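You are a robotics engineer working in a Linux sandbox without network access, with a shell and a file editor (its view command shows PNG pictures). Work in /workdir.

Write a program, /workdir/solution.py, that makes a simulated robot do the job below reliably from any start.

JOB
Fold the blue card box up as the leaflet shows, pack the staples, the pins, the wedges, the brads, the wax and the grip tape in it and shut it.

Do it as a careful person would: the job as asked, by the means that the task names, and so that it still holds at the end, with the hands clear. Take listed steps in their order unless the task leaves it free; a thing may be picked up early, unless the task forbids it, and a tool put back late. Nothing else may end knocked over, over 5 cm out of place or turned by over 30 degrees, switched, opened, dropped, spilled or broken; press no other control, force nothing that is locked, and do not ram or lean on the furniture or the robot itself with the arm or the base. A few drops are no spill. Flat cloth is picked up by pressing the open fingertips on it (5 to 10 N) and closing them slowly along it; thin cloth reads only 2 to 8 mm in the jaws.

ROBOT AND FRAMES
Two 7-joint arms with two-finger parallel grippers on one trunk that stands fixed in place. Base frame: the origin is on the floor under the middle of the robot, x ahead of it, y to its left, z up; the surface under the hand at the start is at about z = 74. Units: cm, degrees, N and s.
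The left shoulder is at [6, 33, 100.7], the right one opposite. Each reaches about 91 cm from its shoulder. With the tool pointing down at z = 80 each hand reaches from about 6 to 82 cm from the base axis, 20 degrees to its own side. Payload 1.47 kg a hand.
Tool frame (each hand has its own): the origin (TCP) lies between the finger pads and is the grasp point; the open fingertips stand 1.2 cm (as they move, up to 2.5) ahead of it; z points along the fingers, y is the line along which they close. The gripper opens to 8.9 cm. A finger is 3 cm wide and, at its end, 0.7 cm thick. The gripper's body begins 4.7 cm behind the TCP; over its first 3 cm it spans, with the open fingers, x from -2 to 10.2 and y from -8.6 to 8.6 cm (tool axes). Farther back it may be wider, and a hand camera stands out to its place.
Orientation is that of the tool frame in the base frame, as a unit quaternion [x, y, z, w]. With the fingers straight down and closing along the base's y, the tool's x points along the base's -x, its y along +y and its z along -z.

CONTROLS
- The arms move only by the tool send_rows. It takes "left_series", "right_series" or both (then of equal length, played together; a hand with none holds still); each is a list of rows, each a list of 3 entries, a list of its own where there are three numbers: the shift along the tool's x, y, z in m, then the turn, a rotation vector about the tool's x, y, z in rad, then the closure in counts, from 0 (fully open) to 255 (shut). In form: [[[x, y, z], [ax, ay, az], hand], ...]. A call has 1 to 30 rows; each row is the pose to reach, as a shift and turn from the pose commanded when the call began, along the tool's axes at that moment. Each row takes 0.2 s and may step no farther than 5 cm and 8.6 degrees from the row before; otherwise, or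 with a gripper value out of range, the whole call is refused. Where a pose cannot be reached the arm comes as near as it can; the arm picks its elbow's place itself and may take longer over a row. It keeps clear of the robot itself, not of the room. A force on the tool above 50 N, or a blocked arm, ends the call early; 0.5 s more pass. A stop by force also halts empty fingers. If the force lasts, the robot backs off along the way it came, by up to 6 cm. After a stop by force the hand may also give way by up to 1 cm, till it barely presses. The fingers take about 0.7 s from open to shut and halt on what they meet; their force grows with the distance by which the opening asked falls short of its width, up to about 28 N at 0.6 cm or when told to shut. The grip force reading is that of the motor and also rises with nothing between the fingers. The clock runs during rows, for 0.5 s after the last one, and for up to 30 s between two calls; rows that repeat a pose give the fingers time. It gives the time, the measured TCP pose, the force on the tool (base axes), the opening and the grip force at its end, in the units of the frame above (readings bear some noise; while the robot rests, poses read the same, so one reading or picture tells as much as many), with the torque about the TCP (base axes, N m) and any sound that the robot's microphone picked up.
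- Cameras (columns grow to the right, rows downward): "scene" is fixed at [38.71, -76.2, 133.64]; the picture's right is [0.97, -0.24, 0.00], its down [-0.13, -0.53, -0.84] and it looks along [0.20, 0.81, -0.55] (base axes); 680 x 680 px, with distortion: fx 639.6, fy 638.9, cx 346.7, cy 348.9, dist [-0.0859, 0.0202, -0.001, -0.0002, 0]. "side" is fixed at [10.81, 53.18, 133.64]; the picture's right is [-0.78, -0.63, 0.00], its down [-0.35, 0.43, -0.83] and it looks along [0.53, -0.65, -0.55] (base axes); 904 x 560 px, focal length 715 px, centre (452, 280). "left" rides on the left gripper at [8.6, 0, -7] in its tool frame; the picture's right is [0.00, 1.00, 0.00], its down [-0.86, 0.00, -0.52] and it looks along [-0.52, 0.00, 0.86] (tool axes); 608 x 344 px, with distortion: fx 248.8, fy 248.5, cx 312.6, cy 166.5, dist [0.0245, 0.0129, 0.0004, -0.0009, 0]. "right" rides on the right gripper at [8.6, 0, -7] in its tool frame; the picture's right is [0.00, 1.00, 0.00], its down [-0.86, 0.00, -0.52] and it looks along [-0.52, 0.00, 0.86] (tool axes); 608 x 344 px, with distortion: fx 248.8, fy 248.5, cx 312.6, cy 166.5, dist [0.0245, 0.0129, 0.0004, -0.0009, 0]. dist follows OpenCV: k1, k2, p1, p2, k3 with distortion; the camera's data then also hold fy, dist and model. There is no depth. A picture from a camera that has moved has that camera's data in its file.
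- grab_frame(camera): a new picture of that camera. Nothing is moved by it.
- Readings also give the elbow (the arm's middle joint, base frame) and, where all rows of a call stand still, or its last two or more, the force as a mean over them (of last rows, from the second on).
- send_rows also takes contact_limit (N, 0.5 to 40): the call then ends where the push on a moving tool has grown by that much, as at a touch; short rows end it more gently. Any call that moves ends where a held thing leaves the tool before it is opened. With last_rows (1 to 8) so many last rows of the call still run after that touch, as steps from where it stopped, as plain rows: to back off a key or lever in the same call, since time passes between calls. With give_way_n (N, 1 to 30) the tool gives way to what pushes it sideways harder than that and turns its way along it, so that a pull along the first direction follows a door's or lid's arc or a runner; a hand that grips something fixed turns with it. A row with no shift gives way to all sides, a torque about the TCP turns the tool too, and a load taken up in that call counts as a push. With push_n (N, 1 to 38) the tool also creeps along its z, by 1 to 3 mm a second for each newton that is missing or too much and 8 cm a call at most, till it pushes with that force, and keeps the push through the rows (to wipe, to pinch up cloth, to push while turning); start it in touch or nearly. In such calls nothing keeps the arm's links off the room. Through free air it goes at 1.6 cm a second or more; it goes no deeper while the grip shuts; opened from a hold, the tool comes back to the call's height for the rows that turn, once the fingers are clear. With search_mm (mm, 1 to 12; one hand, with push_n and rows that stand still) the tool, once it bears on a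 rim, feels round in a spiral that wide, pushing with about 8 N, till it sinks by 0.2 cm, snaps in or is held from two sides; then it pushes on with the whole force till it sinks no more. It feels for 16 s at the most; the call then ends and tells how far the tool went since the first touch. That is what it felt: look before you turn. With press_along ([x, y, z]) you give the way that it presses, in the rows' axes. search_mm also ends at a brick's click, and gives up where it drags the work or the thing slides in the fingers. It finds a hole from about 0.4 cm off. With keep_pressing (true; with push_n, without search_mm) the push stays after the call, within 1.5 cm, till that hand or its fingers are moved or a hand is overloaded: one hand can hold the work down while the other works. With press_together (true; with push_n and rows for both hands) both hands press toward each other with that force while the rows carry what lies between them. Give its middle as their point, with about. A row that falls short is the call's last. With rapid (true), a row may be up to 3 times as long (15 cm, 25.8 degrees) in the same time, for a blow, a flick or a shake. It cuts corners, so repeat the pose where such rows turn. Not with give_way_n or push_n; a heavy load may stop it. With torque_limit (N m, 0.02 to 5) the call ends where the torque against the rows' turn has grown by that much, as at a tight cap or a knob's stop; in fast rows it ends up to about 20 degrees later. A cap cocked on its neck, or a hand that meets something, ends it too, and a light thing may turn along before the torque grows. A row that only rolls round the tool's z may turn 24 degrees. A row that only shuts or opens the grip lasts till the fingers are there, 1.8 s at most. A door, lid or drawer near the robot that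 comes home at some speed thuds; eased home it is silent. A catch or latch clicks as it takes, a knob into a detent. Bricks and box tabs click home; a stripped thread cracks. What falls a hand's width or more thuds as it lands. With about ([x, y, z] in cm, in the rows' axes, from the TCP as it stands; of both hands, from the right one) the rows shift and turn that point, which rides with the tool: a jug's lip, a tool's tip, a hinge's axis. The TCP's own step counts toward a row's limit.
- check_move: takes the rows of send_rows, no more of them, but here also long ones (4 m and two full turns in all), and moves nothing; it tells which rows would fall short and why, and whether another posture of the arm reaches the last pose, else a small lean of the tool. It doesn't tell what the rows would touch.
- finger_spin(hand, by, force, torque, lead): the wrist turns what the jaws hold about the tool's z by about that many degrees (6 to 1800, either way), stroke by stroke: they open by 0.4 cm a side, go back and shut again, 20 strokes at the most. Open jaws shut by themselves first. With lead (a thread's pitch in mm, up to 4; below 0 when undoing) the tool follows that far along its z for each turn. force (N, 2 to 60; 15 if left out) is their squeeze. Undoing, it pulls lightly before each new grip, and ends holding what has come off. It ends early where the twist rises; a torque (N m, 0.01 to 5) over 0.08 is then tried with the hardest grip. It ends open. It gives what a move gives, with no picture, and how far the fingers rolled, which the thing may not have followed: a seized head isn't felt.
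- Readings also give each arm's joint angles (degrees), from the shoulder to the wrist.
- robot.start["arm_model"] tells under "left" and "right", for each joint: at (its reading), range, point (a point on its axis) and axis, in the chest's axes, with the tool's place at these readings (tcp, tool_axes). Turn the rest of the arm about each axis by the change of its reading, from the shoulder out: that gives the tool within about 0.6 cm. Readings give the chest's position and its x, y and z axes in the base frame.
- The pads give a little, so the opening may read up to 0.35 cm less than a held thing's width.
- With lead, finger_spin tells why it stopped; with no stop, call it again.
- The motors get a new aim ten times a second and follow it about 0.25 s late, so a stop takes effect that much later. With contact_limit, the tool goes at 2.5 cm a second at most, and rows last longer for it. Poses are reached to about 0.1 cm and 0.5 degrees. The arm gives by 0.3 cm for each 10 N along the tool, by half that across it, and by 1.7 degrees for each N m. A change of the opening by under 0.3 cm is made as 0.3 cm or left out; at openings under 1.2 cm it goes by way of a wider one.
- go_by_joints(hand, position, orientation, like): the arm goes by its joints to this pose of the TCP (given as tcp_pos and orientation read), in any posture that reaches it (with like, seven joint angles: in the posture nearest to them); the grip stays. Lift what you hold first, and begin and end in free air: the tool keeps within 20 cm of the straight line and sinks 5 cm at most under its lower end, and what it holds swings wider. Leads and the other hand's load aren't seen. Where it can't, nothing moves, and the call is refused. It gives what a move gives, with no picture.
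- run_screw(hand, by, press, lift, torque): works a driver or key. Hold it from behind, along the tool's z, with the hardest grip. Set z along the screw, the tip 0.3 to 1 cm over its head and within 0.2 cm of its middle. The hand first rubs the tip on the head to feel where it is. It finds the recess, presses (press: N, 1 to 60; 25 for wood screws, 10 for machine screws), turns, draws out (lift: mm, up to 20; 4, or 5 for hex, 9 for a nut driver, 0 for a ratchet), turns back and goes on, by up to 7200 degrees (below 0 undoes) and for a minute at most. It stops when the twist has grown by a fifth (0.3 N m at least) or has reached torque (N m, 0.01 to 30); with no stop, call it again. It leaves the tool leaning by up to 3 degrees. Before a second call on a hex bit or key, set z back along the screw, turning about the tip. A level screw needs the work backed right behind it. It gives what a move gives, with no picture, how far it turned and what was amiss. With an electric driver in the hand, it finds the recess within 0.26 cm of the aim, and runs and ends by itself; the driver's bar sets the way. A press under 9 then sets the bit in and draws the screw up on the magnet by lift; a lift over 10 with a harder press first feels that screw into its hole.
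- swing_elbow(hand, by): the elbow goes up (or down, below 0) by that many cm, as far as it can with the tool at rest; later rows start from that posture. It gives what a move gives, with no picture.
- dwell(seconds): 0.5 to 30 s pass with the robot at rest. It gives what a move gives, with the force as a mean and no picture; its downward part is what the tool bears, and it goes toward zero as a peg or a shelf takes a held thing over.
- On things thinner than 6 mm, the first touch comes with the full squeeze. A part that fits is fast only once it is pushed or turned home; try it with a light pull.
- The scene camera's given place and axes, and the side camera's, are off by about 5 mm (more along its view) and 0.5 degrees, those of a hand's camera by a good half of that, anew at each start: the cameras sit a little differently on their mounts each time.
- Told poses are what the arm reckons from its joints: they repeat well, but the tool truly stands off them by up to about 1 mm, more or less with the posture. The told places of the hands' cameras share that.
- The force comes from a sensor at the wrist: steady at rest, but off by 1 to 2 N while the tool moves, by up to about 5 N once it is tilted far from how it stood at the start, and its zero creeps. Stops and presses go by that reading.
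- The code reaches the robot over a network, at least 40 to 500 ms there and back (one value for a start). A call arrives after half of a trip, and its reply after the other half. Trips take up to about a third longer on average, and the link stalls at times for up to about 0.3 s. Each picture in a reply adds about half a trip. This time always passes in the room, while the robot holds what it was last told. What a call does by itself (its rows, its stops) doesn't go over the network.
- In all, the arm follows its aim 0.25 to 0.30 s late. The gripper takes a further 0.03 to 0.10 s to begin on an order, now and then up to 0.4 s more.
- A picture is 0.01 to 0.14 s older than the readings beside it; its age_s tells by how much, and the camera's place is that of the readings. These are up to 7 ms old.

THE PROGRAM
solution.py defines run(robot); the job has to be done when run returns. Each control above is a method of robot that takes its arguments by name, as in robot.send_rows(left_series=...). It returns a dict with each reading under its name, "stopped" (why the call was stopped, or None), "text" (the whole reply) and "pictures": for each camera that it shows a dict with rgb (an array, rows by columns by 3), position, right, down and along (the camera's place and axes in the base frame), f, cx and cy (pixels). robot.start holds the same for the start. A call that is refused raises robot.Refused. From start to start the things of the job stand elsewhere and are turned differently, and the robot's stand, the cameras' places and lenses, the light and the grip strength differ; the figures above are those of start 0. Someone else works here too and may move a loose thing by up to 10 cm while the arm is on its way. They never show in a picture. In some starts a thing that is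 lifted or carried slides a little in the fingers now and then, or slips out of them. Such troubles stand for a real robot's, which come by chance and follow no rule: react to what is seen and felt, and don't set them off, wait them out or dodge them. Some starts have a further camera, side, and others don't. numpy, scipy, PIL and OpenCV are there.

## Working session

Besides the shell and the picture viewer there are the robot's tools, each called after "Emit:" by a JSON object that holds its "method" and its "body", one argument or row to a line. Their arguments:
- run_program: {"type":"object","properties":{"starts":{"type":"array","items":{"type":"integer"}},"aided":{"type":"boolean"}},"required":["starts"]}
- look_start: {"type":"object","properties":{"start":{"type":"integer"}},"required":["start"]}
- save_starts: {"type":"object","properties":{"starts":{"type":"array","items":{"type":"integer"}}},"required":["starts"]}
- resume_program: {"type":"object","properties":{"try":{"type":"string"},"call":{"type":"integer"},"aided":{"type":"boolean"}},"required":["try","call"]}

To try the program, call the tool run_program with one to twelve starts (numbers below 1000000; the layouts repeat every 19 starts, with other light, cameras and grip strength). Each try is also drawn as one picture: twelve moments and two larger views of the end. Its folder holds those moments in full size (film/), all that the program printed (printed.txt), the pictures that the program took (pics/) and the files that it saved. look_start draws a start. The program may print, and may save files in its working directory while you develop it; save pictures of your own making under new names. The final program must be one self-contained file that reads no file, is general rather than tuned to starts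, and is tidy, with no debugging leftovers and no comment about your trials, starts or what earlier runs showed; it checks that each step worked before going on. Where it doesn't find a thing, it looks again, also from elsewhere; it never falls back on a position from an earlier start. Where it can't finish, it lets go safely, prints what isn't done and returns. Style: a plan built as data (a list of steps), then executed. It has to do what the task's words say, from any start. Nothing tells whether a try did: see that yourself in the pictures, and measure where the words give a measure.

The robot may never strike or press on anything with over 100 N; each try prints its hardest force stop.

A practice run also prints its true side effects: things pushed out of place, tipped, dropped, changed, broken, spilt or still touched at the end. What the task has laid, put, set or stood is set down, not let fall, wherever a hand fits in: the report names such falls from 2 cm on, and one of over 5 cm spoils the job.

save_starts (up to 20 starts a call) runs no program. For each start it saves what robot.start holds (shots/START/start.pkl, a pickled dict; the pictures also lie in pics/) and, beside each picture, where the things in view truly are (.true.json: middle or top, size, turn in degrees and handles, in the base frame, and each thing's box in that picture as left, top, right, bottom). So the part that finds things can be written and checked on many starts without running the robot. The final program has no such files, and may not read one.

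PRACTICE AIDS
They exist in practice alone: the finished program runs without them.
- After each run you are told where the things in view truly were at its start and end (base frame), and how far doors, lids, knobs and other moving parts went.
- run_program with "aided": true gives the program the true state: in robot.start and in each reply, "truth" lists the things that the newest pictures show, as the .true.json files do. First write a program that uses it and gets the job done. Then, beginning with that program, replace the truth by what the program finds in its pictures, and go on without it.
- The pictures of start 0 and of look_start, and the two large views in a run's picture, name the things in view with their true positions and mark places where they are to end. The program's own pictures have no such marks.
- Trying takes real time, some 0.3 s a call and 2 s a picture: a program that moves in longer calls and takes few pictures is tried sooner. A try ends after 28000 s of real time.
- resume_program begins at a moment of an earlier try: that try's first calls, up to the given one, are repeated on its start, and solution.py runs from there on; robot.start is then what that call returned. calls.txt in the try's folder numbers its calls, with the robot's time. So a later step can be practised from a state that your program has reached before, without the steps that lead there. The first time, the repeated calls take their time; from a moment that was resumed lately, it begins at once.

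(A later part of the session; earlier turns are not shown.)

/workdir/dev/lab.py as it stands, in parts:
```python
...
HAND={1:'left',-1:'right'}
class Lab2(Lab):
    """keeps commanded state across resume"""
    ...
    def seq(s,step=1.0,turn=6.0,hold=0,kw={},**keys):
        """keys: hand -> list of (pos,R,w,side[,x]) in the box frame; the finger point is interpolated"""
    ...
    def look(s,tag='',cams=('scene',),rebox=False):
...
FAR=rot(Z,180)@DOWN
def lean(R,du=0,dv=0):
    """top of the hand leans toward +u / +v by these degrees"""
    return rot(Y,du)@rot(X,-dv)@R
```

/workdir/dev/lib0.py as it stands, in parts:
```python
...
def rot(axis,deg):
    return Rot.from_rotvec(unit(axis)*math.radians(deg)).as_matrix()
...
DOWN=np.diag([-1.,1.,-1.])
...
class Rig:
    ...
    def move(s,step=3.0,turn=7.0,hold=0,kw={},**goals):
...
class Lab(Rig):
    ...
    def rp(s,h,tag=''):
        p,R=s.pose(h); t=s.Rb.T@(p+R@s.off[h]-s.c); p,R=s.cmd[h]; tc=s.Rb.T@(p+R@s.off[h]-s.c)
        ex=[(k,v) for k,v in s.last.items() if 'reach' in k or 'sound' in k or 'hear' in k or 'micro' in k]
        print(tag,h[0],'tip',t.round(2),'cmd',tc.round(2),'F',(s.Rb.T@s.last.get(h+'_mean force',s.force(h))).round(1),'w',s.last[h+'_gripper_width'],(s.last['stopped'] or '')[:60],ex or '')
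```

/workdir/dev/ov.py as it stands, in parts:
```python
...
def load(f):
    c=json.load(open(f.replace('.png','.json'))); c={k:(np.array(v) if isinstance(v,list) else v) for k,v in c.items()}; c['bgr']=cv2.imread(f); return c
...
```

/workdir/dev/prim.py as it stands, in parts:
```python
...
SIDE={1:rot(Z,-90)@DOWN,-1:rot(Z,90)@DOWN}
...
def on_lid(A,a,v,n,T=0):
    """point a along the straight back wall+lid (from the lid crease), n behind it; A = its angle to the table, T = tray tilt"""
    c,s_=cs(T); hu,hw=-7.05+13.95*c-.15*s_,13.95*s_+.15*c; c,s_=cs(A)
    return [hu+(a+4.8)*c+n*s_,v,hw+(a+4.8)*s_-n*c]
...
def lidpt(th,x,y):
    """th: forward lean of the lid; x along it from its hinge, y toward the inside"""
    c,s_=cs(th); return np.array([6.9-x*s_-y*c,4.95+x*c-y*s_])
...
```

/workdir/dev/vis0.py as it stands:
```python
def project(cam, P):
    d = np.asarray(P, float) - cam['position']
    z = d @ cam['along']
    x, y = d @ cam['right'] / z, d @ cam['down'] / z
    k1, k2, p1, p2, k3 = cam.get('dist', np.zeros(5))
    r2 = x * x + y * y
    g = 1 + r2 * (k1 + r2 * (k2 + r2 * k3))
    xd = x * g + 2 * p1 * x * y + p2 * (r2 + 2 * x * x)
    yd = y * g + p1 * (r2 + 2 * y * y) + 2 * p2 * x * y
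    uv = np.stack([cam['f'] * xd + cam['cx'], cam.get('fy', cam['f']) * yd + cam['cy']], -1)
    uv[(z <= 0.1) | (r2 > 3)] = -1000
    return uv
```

```bash
cd /workdir/dev; cat geo.py ov.py sheet.py
```

```text
# offline clearance checker (box frame)
exec(open('/workdir/dev/lib0.py').read()); exec(open('/workdir/dev/lab.py').read())
def sym(pts): return pts+[(u,-v) for u,v in pts[::-1]]
def mir(pts,s): return [(u,s*v) for u,v in pts]
PAN={'base':(None,None,None,sym([(-6.9,8.65),(6.9,8.65)])),
 'fw':('base',(-6.9,0),Y,sym([(-11.7,8.6),(-6.9,8.6)])),
 'wt':('fw',(-11.7,0),Y,sym([(-12.33,8.3),(-11.7,8.3)])),
 'iw':('wt',(-12.33,0),Y,sym([(-16.8,2.9),(-17.15,2.9),(-17.15,6.4),(-16.8,6.4),(-16.8,8.05),(-12.33,8.05)])),
 'bw':('base',(6.9,0),-Y,sym([(6.9,8.6),(11.7,8.6)])),
 'lid':('bw',(11.7,0),-Y,sym([(11.7,8.15),(24.45,8.15)])),
 'tuck':('lid',(24.45,0),-Y,sym([(24.45,7.6),(28.3,6.5)]))}
for s,n in((1,'l'),(-1,'r')):
    PAN[n+'s']=('base',(0,8.65*s),X*s,mir([(-6.6,8.65),(-6.6,13.35),(6.6,13.35),(6.6,8.65)],s))
    PAN[n+'fe']=(n+'s',(-6.6,0),Y,mir([(-6.6,8.9),(-12.45,8.9),(-12.45,12.1),(-10.5,13.15),(-6.6,13.15)],s))
    PAN[n+'be']=(n+'s',(6.6,0),-Y,mir([(6.6,8.9),(12.05,8.9),(12.05,12.1),(10.1,13.15),(6.6,13.15)],s))
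    PAN[n+'w']=('lid',(0,8.15*s),X*s,mir([(12.4,8.15),(12.7,9.7),(13.7,10.95),(15.1,11.8),(16.7,12.1),(22.2,12.1),(23.6,8.15)],s))
def panels(ang):
    out={}
    for n,(par,piv,ax,poly) in PAN.items():
        if par is None: out[n]=(np.eye(3),np.array([0,0,.15])); continue
        R0,t0=out[par]; a=ang.get(n,ang.get(n[1:],0)); R=rot(ax,a); p=np.array([*piv,0.])
        out[n]=(R0@R,t0+R0@(p-R@p))
    return out
def pdist(P,R,t,poly):
    q=(P-t)@R; A=np.array(poly,float); B=np.roll(A,-1,0); d=B-A
    k=np.clip(((q[:,None,:2]-A)*d).sum(-1)/((d*d).sum(-1)+1e-9),0,1); e=np.linalg.norm(q[:,None,:2]-A-k[...,None]*d,axis=-1).min(1)
    y=q[:,1,None]; c=((A[:,1]>y)!=(B[:,1]>y))&(q[:,0,None]<A[:,0]+(y-A[:,1])*d[:,0]/(d[:,1]+1e-12)); e[c.sum(1)%2==1]=0
    z=np.abs(q[:,2])-.15
    return np.where(e>0,np.hypot(e,np.maximum(z,0)),z)
def prism(poly,x0,x1,h=0.3):
    pts=[]; poly=np.array(poly,float)
    for a,b in zip(poly,np.roll(poly,-1,0)):
        for t in np.linspace(0,1,int(np.linalg.norm(b-a)/h)+2):
            for x in np.linspace(x0,x1,int((x1-x0)/h)+2): pts.append([x,*(a+(b-a)*t)])
    c=poly.mean(0)
    for a in poly:
        for t in(.2,.4,.6,.8): pts+=[[x0,*(a+(c-a)*t)],[x1,*(a+(c-a)*t)]]
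    return np.array(pts)
def gripper(w):
    t=tiplen(w); y=w/2; e=5+3.6*w/8.89; G={}
    for s,n in((1,'+'),(-1,'-')):
        G['pad'+n]=prism([(s*y,t),(s*(y+.6),t),(s*(y+1.25),t-.9),(s*(y+1.25),t-3.8),(s*y,t-3.8)],-1.5,1.5)
        G['link'+n]=prism([(s*(y+.3),t-3.8),(s*(y+1.6),t-3.8),(s*e,t-5.4),(s*e,t-6.2),(s*5,-7),(s*1,-5)],-1.6,1.6,.4)
    G['body']=prism([(-5,-4.6),(5,-4.6),(5,-16),(-5,-16)],-3.6,3.6,.6)
    G['black']=prism([(-2.5,-8),(2.5,-8),(2.5,-11.5),(-2.5,-11.5)],-5.5,-3.2,.6)
    G['cam']=np.vstack([prism([(-2.2,-6.3),(2.2,-6.3),(2.2,-9.5),(-2.2,-9.5)],7,10,.6),np.linspace([8.5,0,-9],[4,0,-15],12)])
    a=np.linspace(0,6.28,30); G['wrist']=np.array([[5*np.cos(b),5*np.sin(b),z] for b in a for z in np.arange(-16,-30,-1.)])
    return G
def place(pos,R,w,side=0,x=0):
    p=np.array(pos,float)-R@[x,side*w/2,tiplen(w)]
    return {n:P@R.T+p for n,P in gripper(w).items()}
def check(tag,ang,*hands,lim=1.0):
    from scipy.spatial import cKDTree
    T=panels(ang); Gs=[place(*h) for h in hands]; out=[]
    for i,G in enumerate(Gs):
        for n,P in G.items():
            if P[:,2].min()<(lim if n[:3]=='pad' else 2.5): out.append(f'{i}{n}/table {P[:,2].min():.1f}')
            for m,(R,t) in T.items():
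                d=pdist(P,R,t,PAN[m][3]).min()
                if d<lim: out.append(f'{i}{n}/{m} {d:.1f}')
    if len(Gs)==2:
        best=min((cKDTree(P).query(Q)[0].min(),n,m) for n,P in Gs[0].items() for m,Q in Gs[1].items()); out.append('hands %.1f %s %s'%best)
    print(tag,' | '.join(out))
SIDE={1:rot(Z,-90)@DOWN,-1:rot(Z,90)@DOWN}   # camera on the left / right
exec(open('/workdir/dev/geo.py').read()); exec(open('/workdir/dev/vis0.py').read())
import json
def load(f):
    c=json.load(open(f.replace('.png','.json'))); c={k:(np.array(v) if isinstance(v,list) else v) for k,v in c.items()}; c['bgr']=cv2.imread(f); return c
def overlay(c,ctr,yaw,ang,hands=(),T=0,k=4,half=110,at=(10,5,4)):
    Rb=rot(Z,yaw); W=lambda P:np.array([*ctr,74.])+P@Rb.T
    u0=project(c,W(np.array([at],float)))[0]; M=np.array([[k,0,k*(half-u0[0])],[0,k,k*(half*.75-u0[1])]])
    im=cv2.warpAffine(c['bgr'],M,(2*k*half,int(1.5*k*half)),flags=cv2.INTER_CUBIC); pr=lambda P:(project(c,W(P))*k+M[:,2]).round().astype(np.int32)
    Rt=rot(Y,-T); p0=np.array([-7.05,0,0])
    for n,(R,t) in panels(ang).items():
        P=np.array([[*p,0] for p in PAN[n][3]])@R.T+t; P=(P-p0)@Rt.T+p0
        cv2.polylines(im,[pr(P)],True,(0,255,255),1,cv2.LINE_AA)
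    for h in hands:
        for n,P in place(*h).items():
            if n[:3]=='pad': cv2.polylines(im,[cv2.convexHull(pr(P))],True,(0,0,255),1,cv2.LINE_AA)
    return im
import sys,glob,cv2,numpy as np
d=sorted(glob.glob('/workdir/runs/*'))[-1] if len(sys.argv)<2 or sys.argv[1]=='-' else glob.glob(f'/workdir/runs/{sys.argv[1]}*')[0]
fs=sorted(glob.glob(d+'/v[0-9]*.png'))
if len(sys.argv)>2: fs=[d+'/v%03d.png'%int(a) for a in sys.argv[2:]]
import os
ims=[cv2.imread(f) for f in fs if os.path.exists(f)][:16]; n=min(4,len(ims))
while len(ims)%n: ims.append(0*ims[0])
cv2.imwrite('/tmp/m.png',np.vstack([np.hstack(ims[i:i+n]) for i in range(0,len(ims),n)]))
```

```bash
cd /workdir; ls runs/029_start17 | head -80; sed -n 190,230p runs/029_start17/calls.txt; cat runs/029_start17/printed.txt | tail -60
```

```text
calls.txt
film
film.png
pics
printed.txt
solution.py
state.pkl
v001.png
v002.png
v003.png
v004.png
v005.png
v006.png
v007.png
v008.png
v009.png
v010.png
v011.png
v012.png
v013.png
v014.png
v015.png
v016.png
v017.png
v018.png
v019.png
v020.png
v021.png
v022.png
v023.png
v024.png
v025.png
v026.png
v027.png
v028.png
v029.png
v030.png
v031.png
v032.png
v033.png
v034.png
v035.png
v036.png
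v037.png
v038.png
v039.png
v040.png
190 395.9 s send_rows
191 398.6 s send_rows
192 400.7 s send_rows
193 400.9 s grab_frame
194 405.1 s send_rows
195 405.2 s grab_frame
196 408.4 s send_rows
197 410.1 s send_rows
198 412.0 s send_rows
199 412.2 s grab_frame
200 412.5 s grab_frame
201 414.5 s send_rows
202 416.0 s send_rows
203 416.1 s grab_frame
204 421.3 s send_rows
205 422.6 s send_rows
206 425.3 s send_rows
207 425.5 s grab_frame
208 430.7 s send_rows
209 430.9 s grab_frame
210 433.3 s send_rows
211 433.4 s grab_frame
212 435.7 s send_rows
213 435.8 s grab_frame
214 439.4 s send_rows
215 440.9 s send_rows
216 442.6 s send_rows
217 442.8 s grab_frame
218 445.9 s send_rows
219 446.0 s grab_frame
220 448.6 s send_rows
221 448.8 s grab_frame
222 451.5 s send_rows
223 451.7 s grab_frame
224 454.6 s send_rows
225 454.8 s grab_frame
226 457.9 s send_rows
227 458.8 s send_rows
228 459.0 s grab_frame
229 462.0 s send_rows
230 462.1 s grab_frame
 r tip [ 4.4  -5.99 12.38] cmd [ 4.39 -5.71 12.45] F [-0.1 -5.   0.9] w 0.0  
[8] w135 t=335 bw=80 llw=1 l=9 lf=1 rlw=132 (array([-0.8,  0.6]), 0, 1)
[9] first t=338 bw=81 llw=1 l=8 rlw=68 (array([-0.8,  0.1]), 0, 1)
 r tip [ 4.37 -4.4  12.42] cmd [ 4.4  -4.3  12.45] F [ 0.5 -2.3  0.4] w 2.8  
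[10] w135 t=343 bw=81 llw=1 l=8 rlw=140 (array([-0.7,  0.2]), 0, 1)
 r tip [ 5.56 -4.21 12.49] cmd [ 5.56 -4.3  12.45] F [0.2 1.4 1. ] w 1.53  
[11] pinched t=345 bw=80 llw=1 l=8 rlw=162 (array([-0.8,  0. ]), 0, 1)
[12] opened t=351 bw=81 llw=1 l=8 rlw=91 (array([-0.7,  0.1]), 0, 1)
 r tip [ 6.89 -4.8  16.38] cmd [ 6.9 -4.8 16.4] F [1.2 0.1 0.8] w 0.32  
 l tip [ 5.25 10.74 12.38] cmd [ 4.81 10.3  12.45] F [ 3.9  4.3 -0.9] w 0.0  
[13] w45 t=366 bw=80 llw=23 l=7 lf=3 rlw=91 (array([-1.7, -0.5]), 2, 1)
 l tip [ 4.01  8.08 12.39] cmd [ 3.73  7.7  12.45] F [ 1.1  4.7 -0.1] w 0.0  
[14] w90 t=369 bw=79 llw=86 l=9 lf=2 rlw=91 (array([-1.2, -0.6]), 1, 1)
 l tip [ 4.51  6.03 12.36] cmd [ 4.39  5.71 12.45] F [-0.6  5.2  0.2] w 0.0  
[15] w135 t=371 bw=80 llw=131 l=9 lf=1 rlw=91 (array([-0.7, -0.6]), 0, 1)
[16] first t=375 bw=80 llw=68 l=8 rlw=91 (array([-0.8,  0. ]), 0, 1)
 l tip [ 4.36  4.37 12.31] cmd [ 4.4   4.3  12.45] F [-1.6  1.8 -0.5] w 2.76  
[17] w135 t=380 bw=80 llw=141 l=8 rlw=91 (array([-0.7, -0.1]), 0, 1)
 l tip [ 5.54  4.23 12.35] cmd [ 5.56  4.3  12.45] F [-0.9 -2.1  0. ] w 1.55  
[18] pinched t=382 bw=81 llw=161 l=8 rlw=91 (array([-0.8,  0.2]), 0, 1)
[19] opened t=388 bw=81 llw=91 l=8 rlw=91 (array([-0.8,  0. ]), 0, 1)
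 l tip [-6.52  3.57  1.37] cmd [-6.6  3.5  1.5] F [-1.8  1.2 -0. ] w 0.97  
 r tip [ 6.91 -3.53 19.23] cmd [ 6.9 -3.5 19.2] F [0.9 0.1 0.8] w 0.32  
[20] tuck held t=401 lf=-1 rlw=91 (array([0., 0.]), 0, 1)
 r tip [16.37 -3.53 14.66] cmd [16.32 -3.5  14.57] F [1.8 0.  2.2] w 0.28  
[21] tuck folded t=405 l=5 lf=103 rlw=91 (array([0., 0.]), 0, 0)
 r tip [17.15 -3.51 15.37] cmd [17.14 -3.5  15.37] F [ 1.  -0.2  1. ] w 0.28  
[22] tuck free t=412 lf=54 (array([0., 0.]), 0, 0)
[23] rest t=412 lf=54 (array([0., 0.]), 0, 0)
[24] free t=416 lf=54 rlw=91 (array([0., 0.]), 0, 0)
 l tip [-8.55  6.07  3.43] cmd [-8.6  6.   3.5] F [-0.1  0.3 -0.3] w 0.0  
[25] around t=425 llw=91 lf=60 (array([0., 0.]), 0, 0)
 r tip [ 6.98  1.97 15.24] cmd [ 7.05  2.   15.25] F [0.9 0.1 1. ] w 7.52  
[26] up t=431 llw=91 l=6 lf=45 (array([-0. , -0.1]), -1, 0)
 r tip [ 1.89  1.96 13.98] cmd [ 1.88  2.   13.95] F [1.5 0.1 1.4] w 7.52  
 l tip [-8.56  6.07  3.44] cmd [-8.6  6.   3.5] F [-1.2  0.5  0.1] w 0.0  
[27] 30 t=433 llw=91 l=28 lf=45 (array([-0.1, -0.1]), -1, 0)
 r tip [-1.43  2.02 11.03] cmd [-1.45  2.   10.98] F [1.  0.1 1.1] w 7.52  
[28] 55 t=436 llw=91 l=53 lf=46 (array([-0.1, -0.2]), -1, 0)
 l tip [8.78 6.09 3.35] cmd [8.75 6.   3.5 ] F [ 0.3  0.2 -0.3] w 0.0  
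[29] over t=443 bw=82 llw=91 l=54 lf=46 (array([-0.8, -0.1]), 0, 0)
 r tip [-2.28  2.14  9.45] cmd [-2.62  2.    8.88] F [ 0.3 -1.1  9.3] w 5.12  
 l tip [8.78 6.06 3.37] cmd [8.75 6.   3.5 ] F [ 0.3 -0.  -0.1] w 0.0  
[30] in t=446 bw=83 llw=91 l=65 lf=88 (array([-0.8, -0.1]), 0, 0)
 r tip [-2.84  2.22  8.06] cmd [-3.1   2.    7.41] F [0.3 0.7 8.6] w 5.17  
[31] entered t=449 bw=86 l=72 lf=87 (array([-0.6,  0. ]), 0, 0)
 r tip [-3.29  2.04  7.5 ] cmd [-3.1   2.    7.41] F [-4.7 -0.9  3.7] w 5.64  
[32] F off t=452 llw=90 l=81 lf=14 (array([ 0.3, -0.1]), 1, 0)
 r tip [-3.65  1.97  5.64] cmd [-3.38  2.    5.64] F [-4.1 -0.8  1.9] w 5.47  
[33] down t=455 llw=90 l=90 lf=-3 (array([ 0.5, -0. ]), 1, 0)
   !! 457.9 [('stopped in row 8 (right hand)', 'the held thing left the tool; the commanded pose is now the measured one')] stopped in row 8 (right hand): the held thing left the tool; the commanded pose is now the measured one
[34] free t=459 llw=89 l=94 lf=-102 (array([ 0.7, -1.6]), 4, 0)
 r tip [-3.13  0.33  6.52] cmd [-4.  -0.   5.2] F [ 3.8  0.1 20. ] w 0.71  
[35] press t=462 llw=89 l=96 lf=-138 (array([ 0. , -1.8]), 1, 0)
 r tip [-3.07  0.35  6.39] cmd [-4.  -0.   4.9] F [ 3.3 -0.9 23.7] w 0.71  
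[36] press t=464 llw=89 l=95 lf=-140 (array([ 0. , -1.8]), 1, 0)
 r tip [-3.09  0.36  6.39] cmd [-4.  -0.   4.6] F [-0.1 -3.1 30. ] w 0.71  
[37] press t=465 llw=89 l=95 lf=-140 (array([ 0. , -1.8]), 1, 0)
[38] shut t=468 llw=89 l=70 lf=-68 rlw=90 (array([ 0. , -2.3]), -1, 0)
[40] later t=468 llw=89 l=70 lf=-68 rlw=90 (array([ 0.1, -2.3]), -1, 0)
```

View /workdir/start0/pics/000_scene.png

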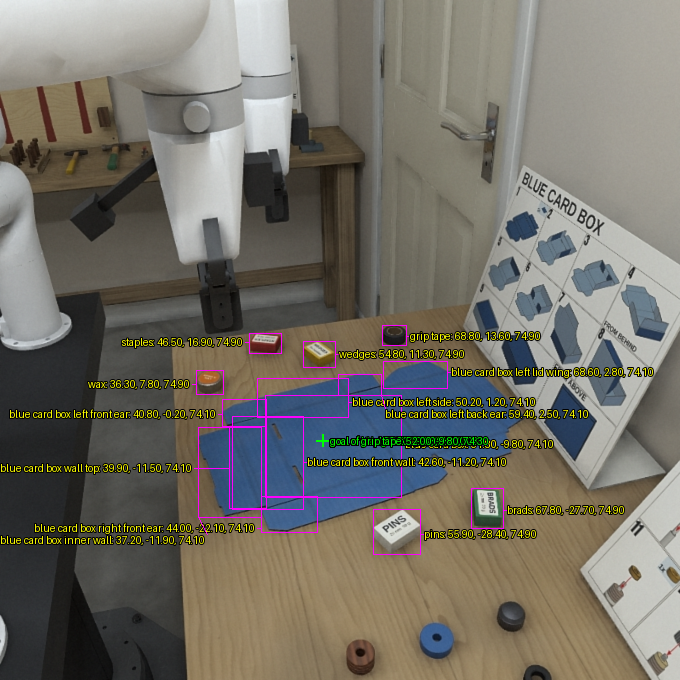

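```bash
cd /workdir/dev; python3 sheet.py 029 22 23 24 25 26 27 28 29 30 31 32 33; ls ../runs/029_start17/pics | tail -40
```

```text
234_scene.json
234_scene.png
238_scene.json
238_scene.png
239_side.json
239_side.png
242_scene.json
242_scene.png
246_scene.json
246_scene.png
248_scene.json
248_scene.png
250_scene.json
250_scene.png
252_scene.json
252_scene.png
256_scene.json
256_scene.png
258_scene.json
258_scene.png
260_scene.json
260_scene.png
262_scene.json
262_scene.png
264_scene.json
264_scene.png
267_scene.json
267_scene.png
269_scene.json
269_scene.png
271_scene.json
271_scene.png
273_scene.json
273_scene.png
275_scene.json
275_scene.png
277_scene.json
277_scene.png
278_side.json
278_side.png
```

View /tmp/m.png

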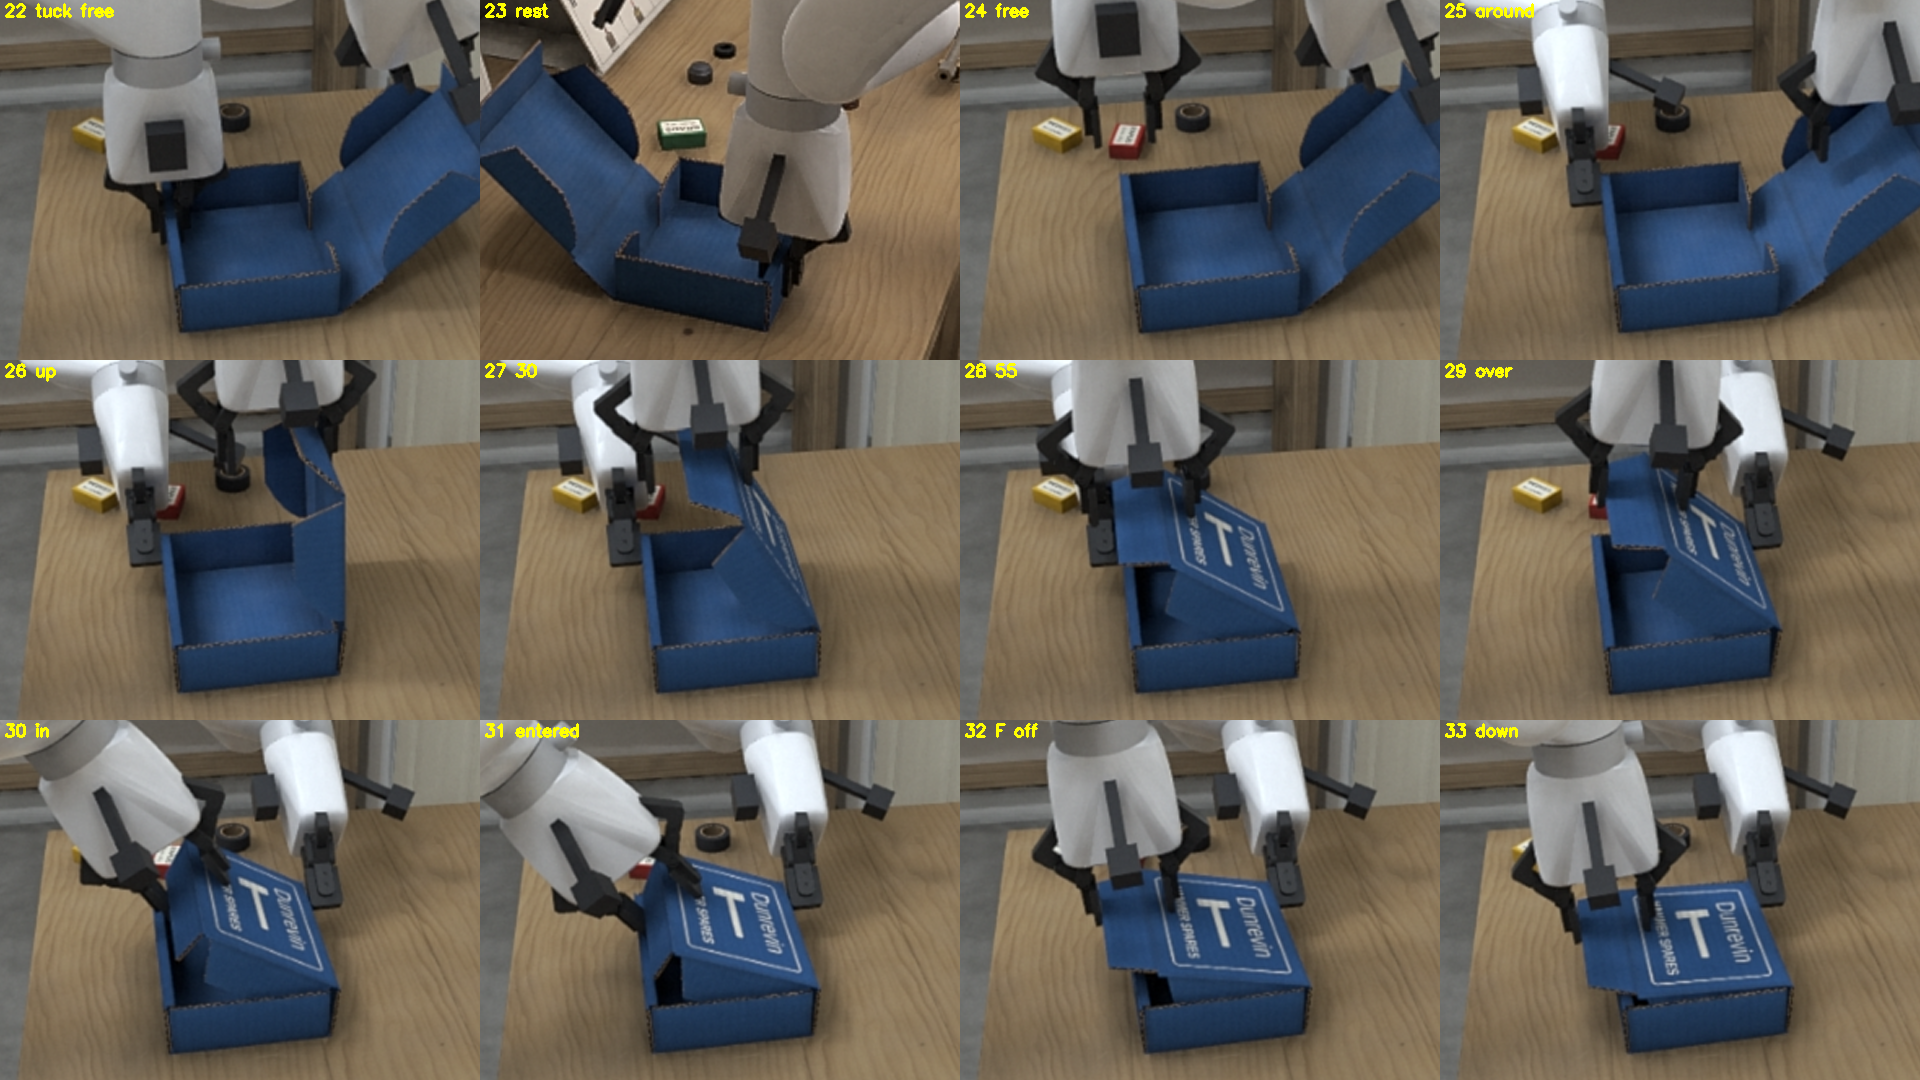

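```bash
cd /workdir; python3 - <<'E'
import json
T=json.load(open('shots/17/pics/000_scene.true.json')) if False else None
import glob
f=glob.glob('shots/17/**/*scene.true.json',recursive=True)[0]
T=json.load(open(f))
T=T if isinstance(T,list) else T.get('things',T)
for t in T:
    print(t)
E
```

```text
{'name': 'blue card box', 'centre': [43.6, 0.2, 74.1], 'size': [17.3, 13.8, 0.3], 'yaw': -88.0, 'tilt': 0, 'foot_top_z': [74.0, 74.3], 'box': [264, 365, 371, 448]}
{'name': 'staples', 'centre': [39.2, 21.8, 74.9], 'size': [4.6, 3.2, 1.8], 'yaw': -104.0, 'tilt': 0, 'foot_top_z': [74.0, 75.8], 'box': [267, 316, 289, 338]}
{'name': 'blue card box inside', 'top': [43.8, 0.2, 74.3], 'size': [14.6, 10.1], 'yaw': -88.0}
{'name': 'pins', 'centre': [71.4, -16.6, 74.9], 'size': [4.6, 3.2, 1.8], 'yaw': -67.0, 'tilt': 0, 'foot_top_z': [74.0, 75.8], 'box': [514, 439, 558, 478]}
{'name': 'wedges', 'centre': [31.6, 24.2, 74.9], 'size': [4.6, 3.2, 1.8], 'yaw': -45.0, 'tilt': 0, 'foot_top_z': [74.0, 75.8], 'box': [220, 312, 251, 334]}
{'name': 'brads', 'centre': [56.2, -18.8, 74.9], 'size': [4.6, 3.2, 1.8], 'yaw': 31.0, 'tilt': 0, 'foot_top_z': [74.0, 75.8], 'box': [405, 462, 450, 502]}
{'name': 'wax', 'centre': [47.7, -22.3, 74.9], 'size': [4.0, 4.0, 1.8], 'yaw': -1.0, 'tilt': 0, 'foot_top_z': [74.0, 75.8], 'box': [348, 493, 382, 528]}
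{'name': 'grip tape', 'centre': [46.8, 25.9, 74.9], 'size': [4.0, 4.0, 1.8], 'yaw': -151.0, 'tilt': 0, 'foot_top_z': [74.0, 75.8], 'box': [308, 303, 329, 322]}
{'name': 'blue card box left back ear', 'centre': [52.5, 11.5, 74.1], 'handles': [[54.6, 10.6, 74.1]], 'moves': 'turns', 'axis': [0.03, -1.0, 0.0], 'pivot': [49.8, 11.5, 74.1], 'now': 0.0, 'shut_open': [90.0, 0.0], 'box': [343, 348, 381, 365]}
{'name': 'blue card box left lid wing', 'centre': [61.7, 10.8, 74.1], 'handles': [[62.8, 12.2, 74.1]], 'moves': 'turns', 'axis': [1.0, 0.03, 0.0], 'pivot': [61.5, 9.0, 74.1], 'now': 0.0, 'shut_open': [90.0, 0.0], 'box': [383, 345, 451, 363]}
{'name': 'blue card box right side', 'centre': [44.0, -10.9, 74.1], 'moves': 'turns', 'axis': [-1.0, -0.03, 0.0], 'pivot': [43.9, -8.5, 74.1], 'now': 0.0, 'shut_open': [90.0, 0.0], 'box': [273, 435, 376, 472]}
{'name': 'blue card box left side', 'centre': [43.3, 11.3, 74.1], 'moves': 'turns', 'axis': [1.0, 0.03, 0.0], 'pivot': [43.3, 8.8, 74.1], 'now': 0.0, 'shut_open': [90.0, 0.0], 'box': [264, 349, 348, 373]}
{'name': 'blue card box right front ear', 'centre': [34.5, -11.2, 74.1], 'handles': [[32.2, -10.8, 74.1]], 'moves': 'turns', 'axis': [-0.03, 1.0, 0.0], 'pivot': [37.4, -11.1, 74.1], 'now': -0.0, 'shut_open': [90.0, 0.0], 'box': [229, 447, 277, 474]}
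{'name': 'blue card box right back ear', 'centre': [53.2, -10.6, 74.1], 'handles': [[55.3, -10.1, 74.1]], 'moves': 'turns', 'axis': [0.03, -1.0, 0.0], 'pivot': [50.5, -10.7, 74.1], 'now': 0.0, 'shut_open': [90.0, 0.0], 'box': [369, 432, 414, 459]}
{'name': 'blue card box lid', 'centre': [61.7, 0.8, 74.1], 'moves': 'turns', 'axis': [0.03, -1.0, 0.0], 'pivot': [55.3, 0.6, 74.1], 'now': -0.0, 'shut_open': [90.0, 0.0], 'box': [380, 356, 490, 430]}
{'name': 'blue card box back wall', 'centre': [52.9, 0.5, 74.1], 'moves': 'turns', 'axis': [0.03, -1.0, 0.0], 'pivot': [50.5, 0.4, 74.1], 'now': -0.0, 'shut_open': [90.0, 0.0], 'box': [349, 362, 405, 436]}
```

```bash
cd /workdir/dev; cat > e13.py <<'E'
ITEMS={'staples':(39.2,21.8,-104),'pins':(71.4,-16.6,-67),'wedges':(31.6,24.2,-45),'brads':(56.2,-18.8,31),'wax':(47.7,-22.3,None),'grip tape':(46.8,25.9,None)}
SLOT={'staples':(2.75,5.1),'pins':(2.75,-5.1),'wedges':(-2.3,5.1),'brads':(-2.3,-5.1),'wax':(2.75,0),'grip tape':(-2.3,0)}
def pack(g,name):
    x,y,yaw=ITEMS[name]; p=g.Rb.T@(np.array([x,y,74])-g.c); s=1 if p[1]>0 else -1; h=HAND[s]
    by=math.degrees(math.atan2(g.Rb[1,0],g.Rb[0,0])); W=4.0 if yaw is None else 3.2
    d=0 if yaw is None else (yaw-by+90)%180-90
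    R=rot(Z,d)@FAR; u,v=SLOT[name]
    if name=='pins': R=rot(Z,d)@FAR
    g.seq(step=4,**{h:[([p[0],p[1],14],R,6,0)]}); g.look('above '+name,(h,))
    g.seq(step=2,**{h:[([p[0],p[1],3],R,6,0),([p[0],p[1],0.9],R,6,0)]})
    g.seq(hold=4,**{h:[([p[0],p[1],0.9],R,W-0.5,0)]}); g.rp(h); print(g.last[h+'_finger_force'])
    g.seq(step=3,**{h:[([p[0],p[1],12],R,W-.5,0),([u,v,12],FAR,W-.5,0)]}); g.look('held',(h,))
    g.seq(step=2,**{h:[([u,v,3],FAR,W-.5,0)]})
    g.seq(step=.5,hold=2,**{h:[([u,v,1.2],FAR,W-.5,0)]}); g.rp(h)
    g.seq(hold=3,**{h:[([u,v,1.2],FAR,W+.45,0)]}); g.rp(h)
    g.seq(step=2,**{h:[([u,v,12],FAR,W+.45,0)]}); T=g.look('set',(h,))
    for n,t in T.items():
        if n in ITEMS: print('  ',n,(g.Rb.T@(np.array(t['centre'])-g.c)).round(2),t['yaw'],t['tilt'])
    g.seq(step=4,**{h:[([0,20*s,16],FAR,6,0)]})
def run(robot):
    g=Lab2(robot,'029_start17'); g.look('',rebox=True)
    p,R=g.cmd['right']; g.move(right=(p+[0,-10,8],R))
    g.seq(step=4,turn=8,right=[([0,-20,20],FAR,6,0)],left=[([0,20,16],FAR,6,0)])
    for n in ITEMS: pack(g,n)
    g.look('packed',('scene','side'))
E
bash mk e13.py
```

```text
(no output)
```

Emit:
{"method": "resume_program", "body": {
  "try": "029_start17",
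  "call": 202,
  "aided": true
}}

```text
start 17: the program ran to its end; ended at 539 s after 77 calls; force stops 0; side effects: none; picture: runs/030_start17/film.png
truly, at the start (base frame, cm): blue card box middle [43.6, 0.2, 74.1], turned -88.0 degrees; staples middle [39.2, 21.8, 74.9], turned -104.0 degrees; blue card box inside top [43.8, 0.2, 74.3], turned -88.0 degrees; pins middle [71.4, -16.6, 74.9], turned -67.0 degrees; wedges middle [31.6, 24.2, 74.9], turned -45.0 degrees; brads middle [56.2, -18.8, 74.9], turned 31.0 degrees; wax middle [47.7, -22.3, 74.9], turned -1.0 degrees; grip tape middle [46.8, 25.9, 74.9], turned -151.0 degrees; blue card box left back ear middle [52.5, 11.5, 74.1], turned to 0.0 degrees (shut 90.0, open 0.0); blue card box left lid wing middle [61.7, 10.8, 74.1], turned to 0.0 degrees (shut 90.0, open 0.0); blue card box right side middle [44.0, -10.9, 74.1], turned to 0.0 degrees (shut 90.0, open 0.0); blue card box left side middle [43.3, 11.3, 74.1], turned to 0.0 degrees (shut 90.0, open 0.0); blue card box right front ear middle [34.5, -11.2, 74.1], turned to -0.0 degrees (shut 90.0, open 0.0); blue card box right back ear middle [53.2, -10.6, 74.1], turned to 0.0 degrees (shut 90.0, open 0.0); blue card box lid middle [61.7, 0.8, 74.1], turned to -0.0 degrees (shut 90.0, open 0.0); blue card box back wall middle [52.9, 0.5, 74.1], turned to -0.0 degrees (shut 90.0, open 0.0)
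truly, at the end (base frame, cm): blue card box middle [45.6, 0.5, 74.1], turned -88.0 degrees; staples middle [48.1, 5.8, 75.2], turned -178.0 degrees; blue card box inside top [45.8, 0.5, 74.3], turned -88.0 degrees; pins middle [48.6, -4.6, 75.2], turned 3.0 degrees; wedges middle [43.1, 5.9, 75.2], turned 2.0 degrees; brads middle [43.4, -5.0, 75.2], turned 2.0 degrees; wax middle [48.3, 0.6, 75.2], turned -2.0 degrees; grip tape middle [43.3, 0.4, 75.2], turned -151.0 degrees; blue card box left side middle [45.3, 9.1, 76.6], turned to 89.2 degrees (shut 90.0, open 0.0); blue card box right side middle [45.9, -8.2, 76.6], turned to 89.6 degrees (shut 90.0, open 0.0); blue card box left lid wing middle [59.6, 9.2, 83.2], turned to 90.9 degrees (shut 90.0, open 0.0); blue card box right lid wing middle [60.2, -7.2, 83.2], turned to 91.4 degrees (shut 90.0, open 0.0); blue card box left back ear middle [51.9, 6.7, 76.6], turned to 90.4 degrees (shut 90.0, open 0.0); blue card box right back ear middle [52.5, -5.3, 76.6], turned to 88.4 degrees (shut 90.0, open 0.0); blue card box right front ear middle [39.2, -5.5, 76.6], turned to 89.6 degrees (shut 90.0, open 0.0); blue card box left front ear middle [38.8, 6.0, 76.6], turned to 89.6 degrees (shut 90.0, open 0.0)
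truly, parts that move: blue card box left back ear turns from 90 (shut) to 0 (open) degrees: 0 at the start, 0 to 90.8 on the way, 90.4 at the end; blue card box left lid wing turns from 90 (shut) to 0 (open) degrees: 0 at the start, 0 to 161.5 on the way, 90.9 at the end; blue card box right side turns from 90 (shut) to 0 (open) degrees: 0 at the start, 0 to 89.8 on the way, 89.6 at the end; blue card box left side turns from 90 (shut) to 0 (open) degrees: 0 at the start, 0 to 89.3 on the way, 89.2 at the end; blue card box right front ear turns from 90 (shut) to 0 (open) degrees: -0 at the start, -0 to 90 on the way, 89.6 at the end; blue card box right back ear turns from 90 (shut) to 0 (open) degrees: 0 at the start, 0 to 89.1 on the way, 88.4 at the end; blue card box lid turns from 90 (shut) to 0 (open) degrees: -0 at the start, -0 to 9.3 on the way, 0.5 at the end; blue card box back wall turns from 90 (shut) to 0 (open) degrees: -0 at the start, -0 to 82.6 on the way, 41.6 at the end
.34  0.9 ] -151.0 0
[8] above wedges t=466 rlw=91 (array([0., 0.]), 0, 0)
 l tip [-13.08  24.1    0.78] cmd [-13.16  24.17   0.9 ] F [-0.   0.4 -0.2] w 3.21  
13.3
[9] held t=474 bw=42 (array([0., 0.]), 0, 0)
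 l tip [-2.26  5.06  1.09] cmd [-2.3  5.1  1.2] F [-0.1  0.1 -0.4] w 3.21  
 l tip [-2.25  5.18  1.07] cmd [-2.3  5.1  1.2] F [-0.1  0.3  0.1] w 3.64  
[10] set t=482 bw=42 (array([0., 0.]), 0, 0)
   staples [2.68 5.11 1.2 ] -178.0 0
   pins [ 2.82 -5.1   1.2 ] 2.0 0
   wedges [-2.32  5.08  1.2 ] 2.0 0
   brads [  9.92 -19.66   0.9 ] 31.0 0
   wax [  1.3  -22.86   0.9 ] -1.0 0
   grip tape [ 2.09 25.34  0.9 ] -151.0 0
[11] above brads t=486 llw=91 rlw=91 (array([0., 0.]), 0, 0)
 r tip [  9.96 -19.61   0.89] cmd [  9.92 -19.66   0.9 ] F [ 0.1 -0.2  0.5] w 3.21  
16.6
[12] held t=493 bw=42 (array([0., 0.]), 0, 0)
 r tip [-2.24 -5.11  1.21] cmd [-2.3 -5.1  1.2] F [ 0.2 -0.2 -0.1] w 3.21  
 r tip [-2.25 -5.1   1.18] cmd [-2.3 -5.1  1.2] F [ 0.2 -0.3  0.6] w 3.64  
[13] set t=500 bw=42 (array([0., 0.]), 0, 0)
   staples [2.68 5.11 1.2 ] -178.0 0
   pins [ 2.82 -5.1   1.2 ] 2.0 0
   wedges [-2.32  5.08  1.2 ] 2.0 0
   brads [-2.38 -5.12  1.2 ] 3.0 0
   wax [  1.3  -22.86   0.9 ] -1.0 0
   grip tape [ 2.09 25.34  0.9 ] -151.0 0
[14] above wax t=503 llw=91 rlw=91 (array([0., 0.]), 0, 0)
 r tip [  1.3  -22.89   0.83] cmd [  1.3  -22.86   0.9 ] F [ 0.1 -0.3  0.5] w 3.96  
14.0
[15] held t=511 bw=42 (array([0., 0.]), 0, 0)
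 r tip [ 2.77 -0.01  1.15] cmd [2.75 0.   1.2 ] F [ 0.1 -0.2  0.3] w 3.96  
 r tip [2.78 0.   1.27] cmd [2.75 0.   1.2 ] F [ 0.1 -0.2  0.7] w 4.48  
[16] set t=518 bw=42 (array([0., 0.]), 0, 0)
   staples [2.68 5.21 1.2 ] -178.0 0
   pins [ 2.82 -5.2   1.2 ] 3.0 0
   wedges [-2.32  5.08  1.2 ] 2.0 0
   brads [-2.38 -5.12  1.2 ] 3.0 0
   wax [2.7  0.01 1.2 ] -2.0 0
   grip tape [ 2.09 25.34  0.9 ] -151.0 0
[17] above grip tape t=522 llw=91 rlw=91 (array([0., 0.]), 0, 0)
 l tip [ 2.13 25.4   0.74] cmd [ 2.09 25.34  0.9 ] F [-0.2  0.4 -0.1] w 4.0  
16.6
[18] held t=529  (array([0., 0.]), 0, 0)
 l tip [-2.26  0.03  1.05] cmd [-2.3  0.   1.2] F [-0.2  0.3 -0.1] w 4.0  
 l tip [-2.27  0.03  1.07] cmd [-2.3  0.   1.2] F [-0.2  0.2 -0.1] w 4.4  
[19] set t=536  (array([0., 0.]), 0, 0)
   staples [2.68 5.21 1.2 ] -178.0 0
   pins [ 2.82 -5.2   1.2 ] 3.0 0
   wedges [-2.31  5.48  1.2 ] 2.0 0
   brads [-2.39 -5.42  1.2 ] 2.0 0
   wax [2.7  0.01 1.2 ] -2.0 0
   grip tape [-2.3  -0.02  1.2 ] -151.0 0
[21] packed t=539 llw=91 rlw=91 (array([0., 0.]), 0, 0)
```

```bash
cd /workdir/dev; tail -5 ../runs/030_start17/calls.txt; cat > e14.py <<'E'
def allang(g,tag):
    g.look(tag,('scene',)); 
def shut2(g,s,A0=42):
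    h,o=HAND[s],HAND[-s]; D=lean(DOWN,du=-30); v=0
    g.seq(step=4,turn=8,**{o:[([-14,-10*s,14],SIDE[s],0,0),([-12,0,10],D,0,0,-1.5),([-9,0,4],D,0,0,-1.5)],h:[([23,0,21],FAR,0,0,-1.5)]})
    g.seq(step=0.5,**{o:[([-7.1,0,4],D,0,0,-1.5)]}); g.rp(o)
    def corner(A,back=0): p=on_lid(A,12.75,v,0); return ([p[0]+.15+back,v,p[2]-1.8],FAR,0,0,-1.5)
    g.seq(step=2,hold=1,**{h:[corner(A0,2)]}); g.look('behind')
    g.seq(hold=1,**{h:[corner(A) for A in np.linspace(A0,90,11)]}); g.rp(h); g.rp(o); g.look('up')
    def on(th,a,N=None):
        N=20/a if N is None else N
        p=lidpt(th,a,-.15+N/20); return ([p[0],v,p[1]],FAR,0,0,-1.5)
    g.seq(hold=1,**{h:[on(t,10.9) for t in np.linspace(0,35,8)]}); g.rp(h); g.rp(o); g.look('35')
    g.seq(hold=1,step=0.7,**{h:[on(42,8),on(48,5)]}); g.rp(h); g.rp(o); g.look('48')
    g.seq(hold=1,step=0.4,**{h:[on(55,3),on(60,2.5)]}); g.rp(h); g.rp(o); g.look('60')
    E=lean(DOWN,du=-8)
    g.seq(hold=1,**{o:[([-10,0,4],D,0,0,-1.5),([-10,0,7.5],E,0,0,-1.5)]}); g.rp(h); g.look('fence')
    for u,w in((-7.5,7.3),(-6.5,6.5),(-5.5,5.6)):
        g.seq(hold=1,step=0.3,**{o:[([u,0,w],E,0,0,-1.5)]}); g.rp(h); g.rp(o); g.look('push')
    for th,a,N in((68,3,14),(74,3.5,16),(78,4,16)):
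        g.seq(hold=1,step=0.3,**{h:[on(th,a,N)]}); g.rp(h); g.rp(o); g.look('down%d'%th)
    g.seq(hold=1,step=0.7,**{o:[([-8,0,6],E,0,0,-1.5),([-8,0,10],E,0,0,-1.5),([-3,0,10],E,0,0,-1.5)]}); g.rp(h); g.look('over')
    g.seq(hold=1,step=0.4,**{o:[([-3,0,6.2],E,0,0,-1.5)],h:[on(86,4,8)]}); g.rp(h); g.rp(o); g.look('press')
    g.seq(hold=1,step=0.3,**{o:[([-3,0,5.0],E,0,0,-1.5)],h:[on(90,4,5)]}); g.rp(h); g.rp(o); g.look('press')
    g.seq(step=1,**{h:[([4,0,8],FAR,0,0,-1.5)]}); g.look('h off')
    g.seq(step=1,**{o:[([-3,0,9],E,0,0,-1.5)]}); g.look('o off')
    g.seq(step=3,**{o:[([-10,-15*s,16],E,0,0,-1.5)],h:[([4,20*s,16],FAR,0,0,-1.5)]})
    g.robot.dwell(seconds=10); g.look('later',('scene','side'))
def run(robot):
    g=Lab2(robot,'030_start17'); g.look('',rebox=True)
    shut2(g,-1)
E
bash mk e14.py
```

```text
275 536.4 s send_rows
276 536.6 s grab_frame
277 538.6 s send_rows
278 538.7 s grab_frame
279 539.0 s grab_frame
```

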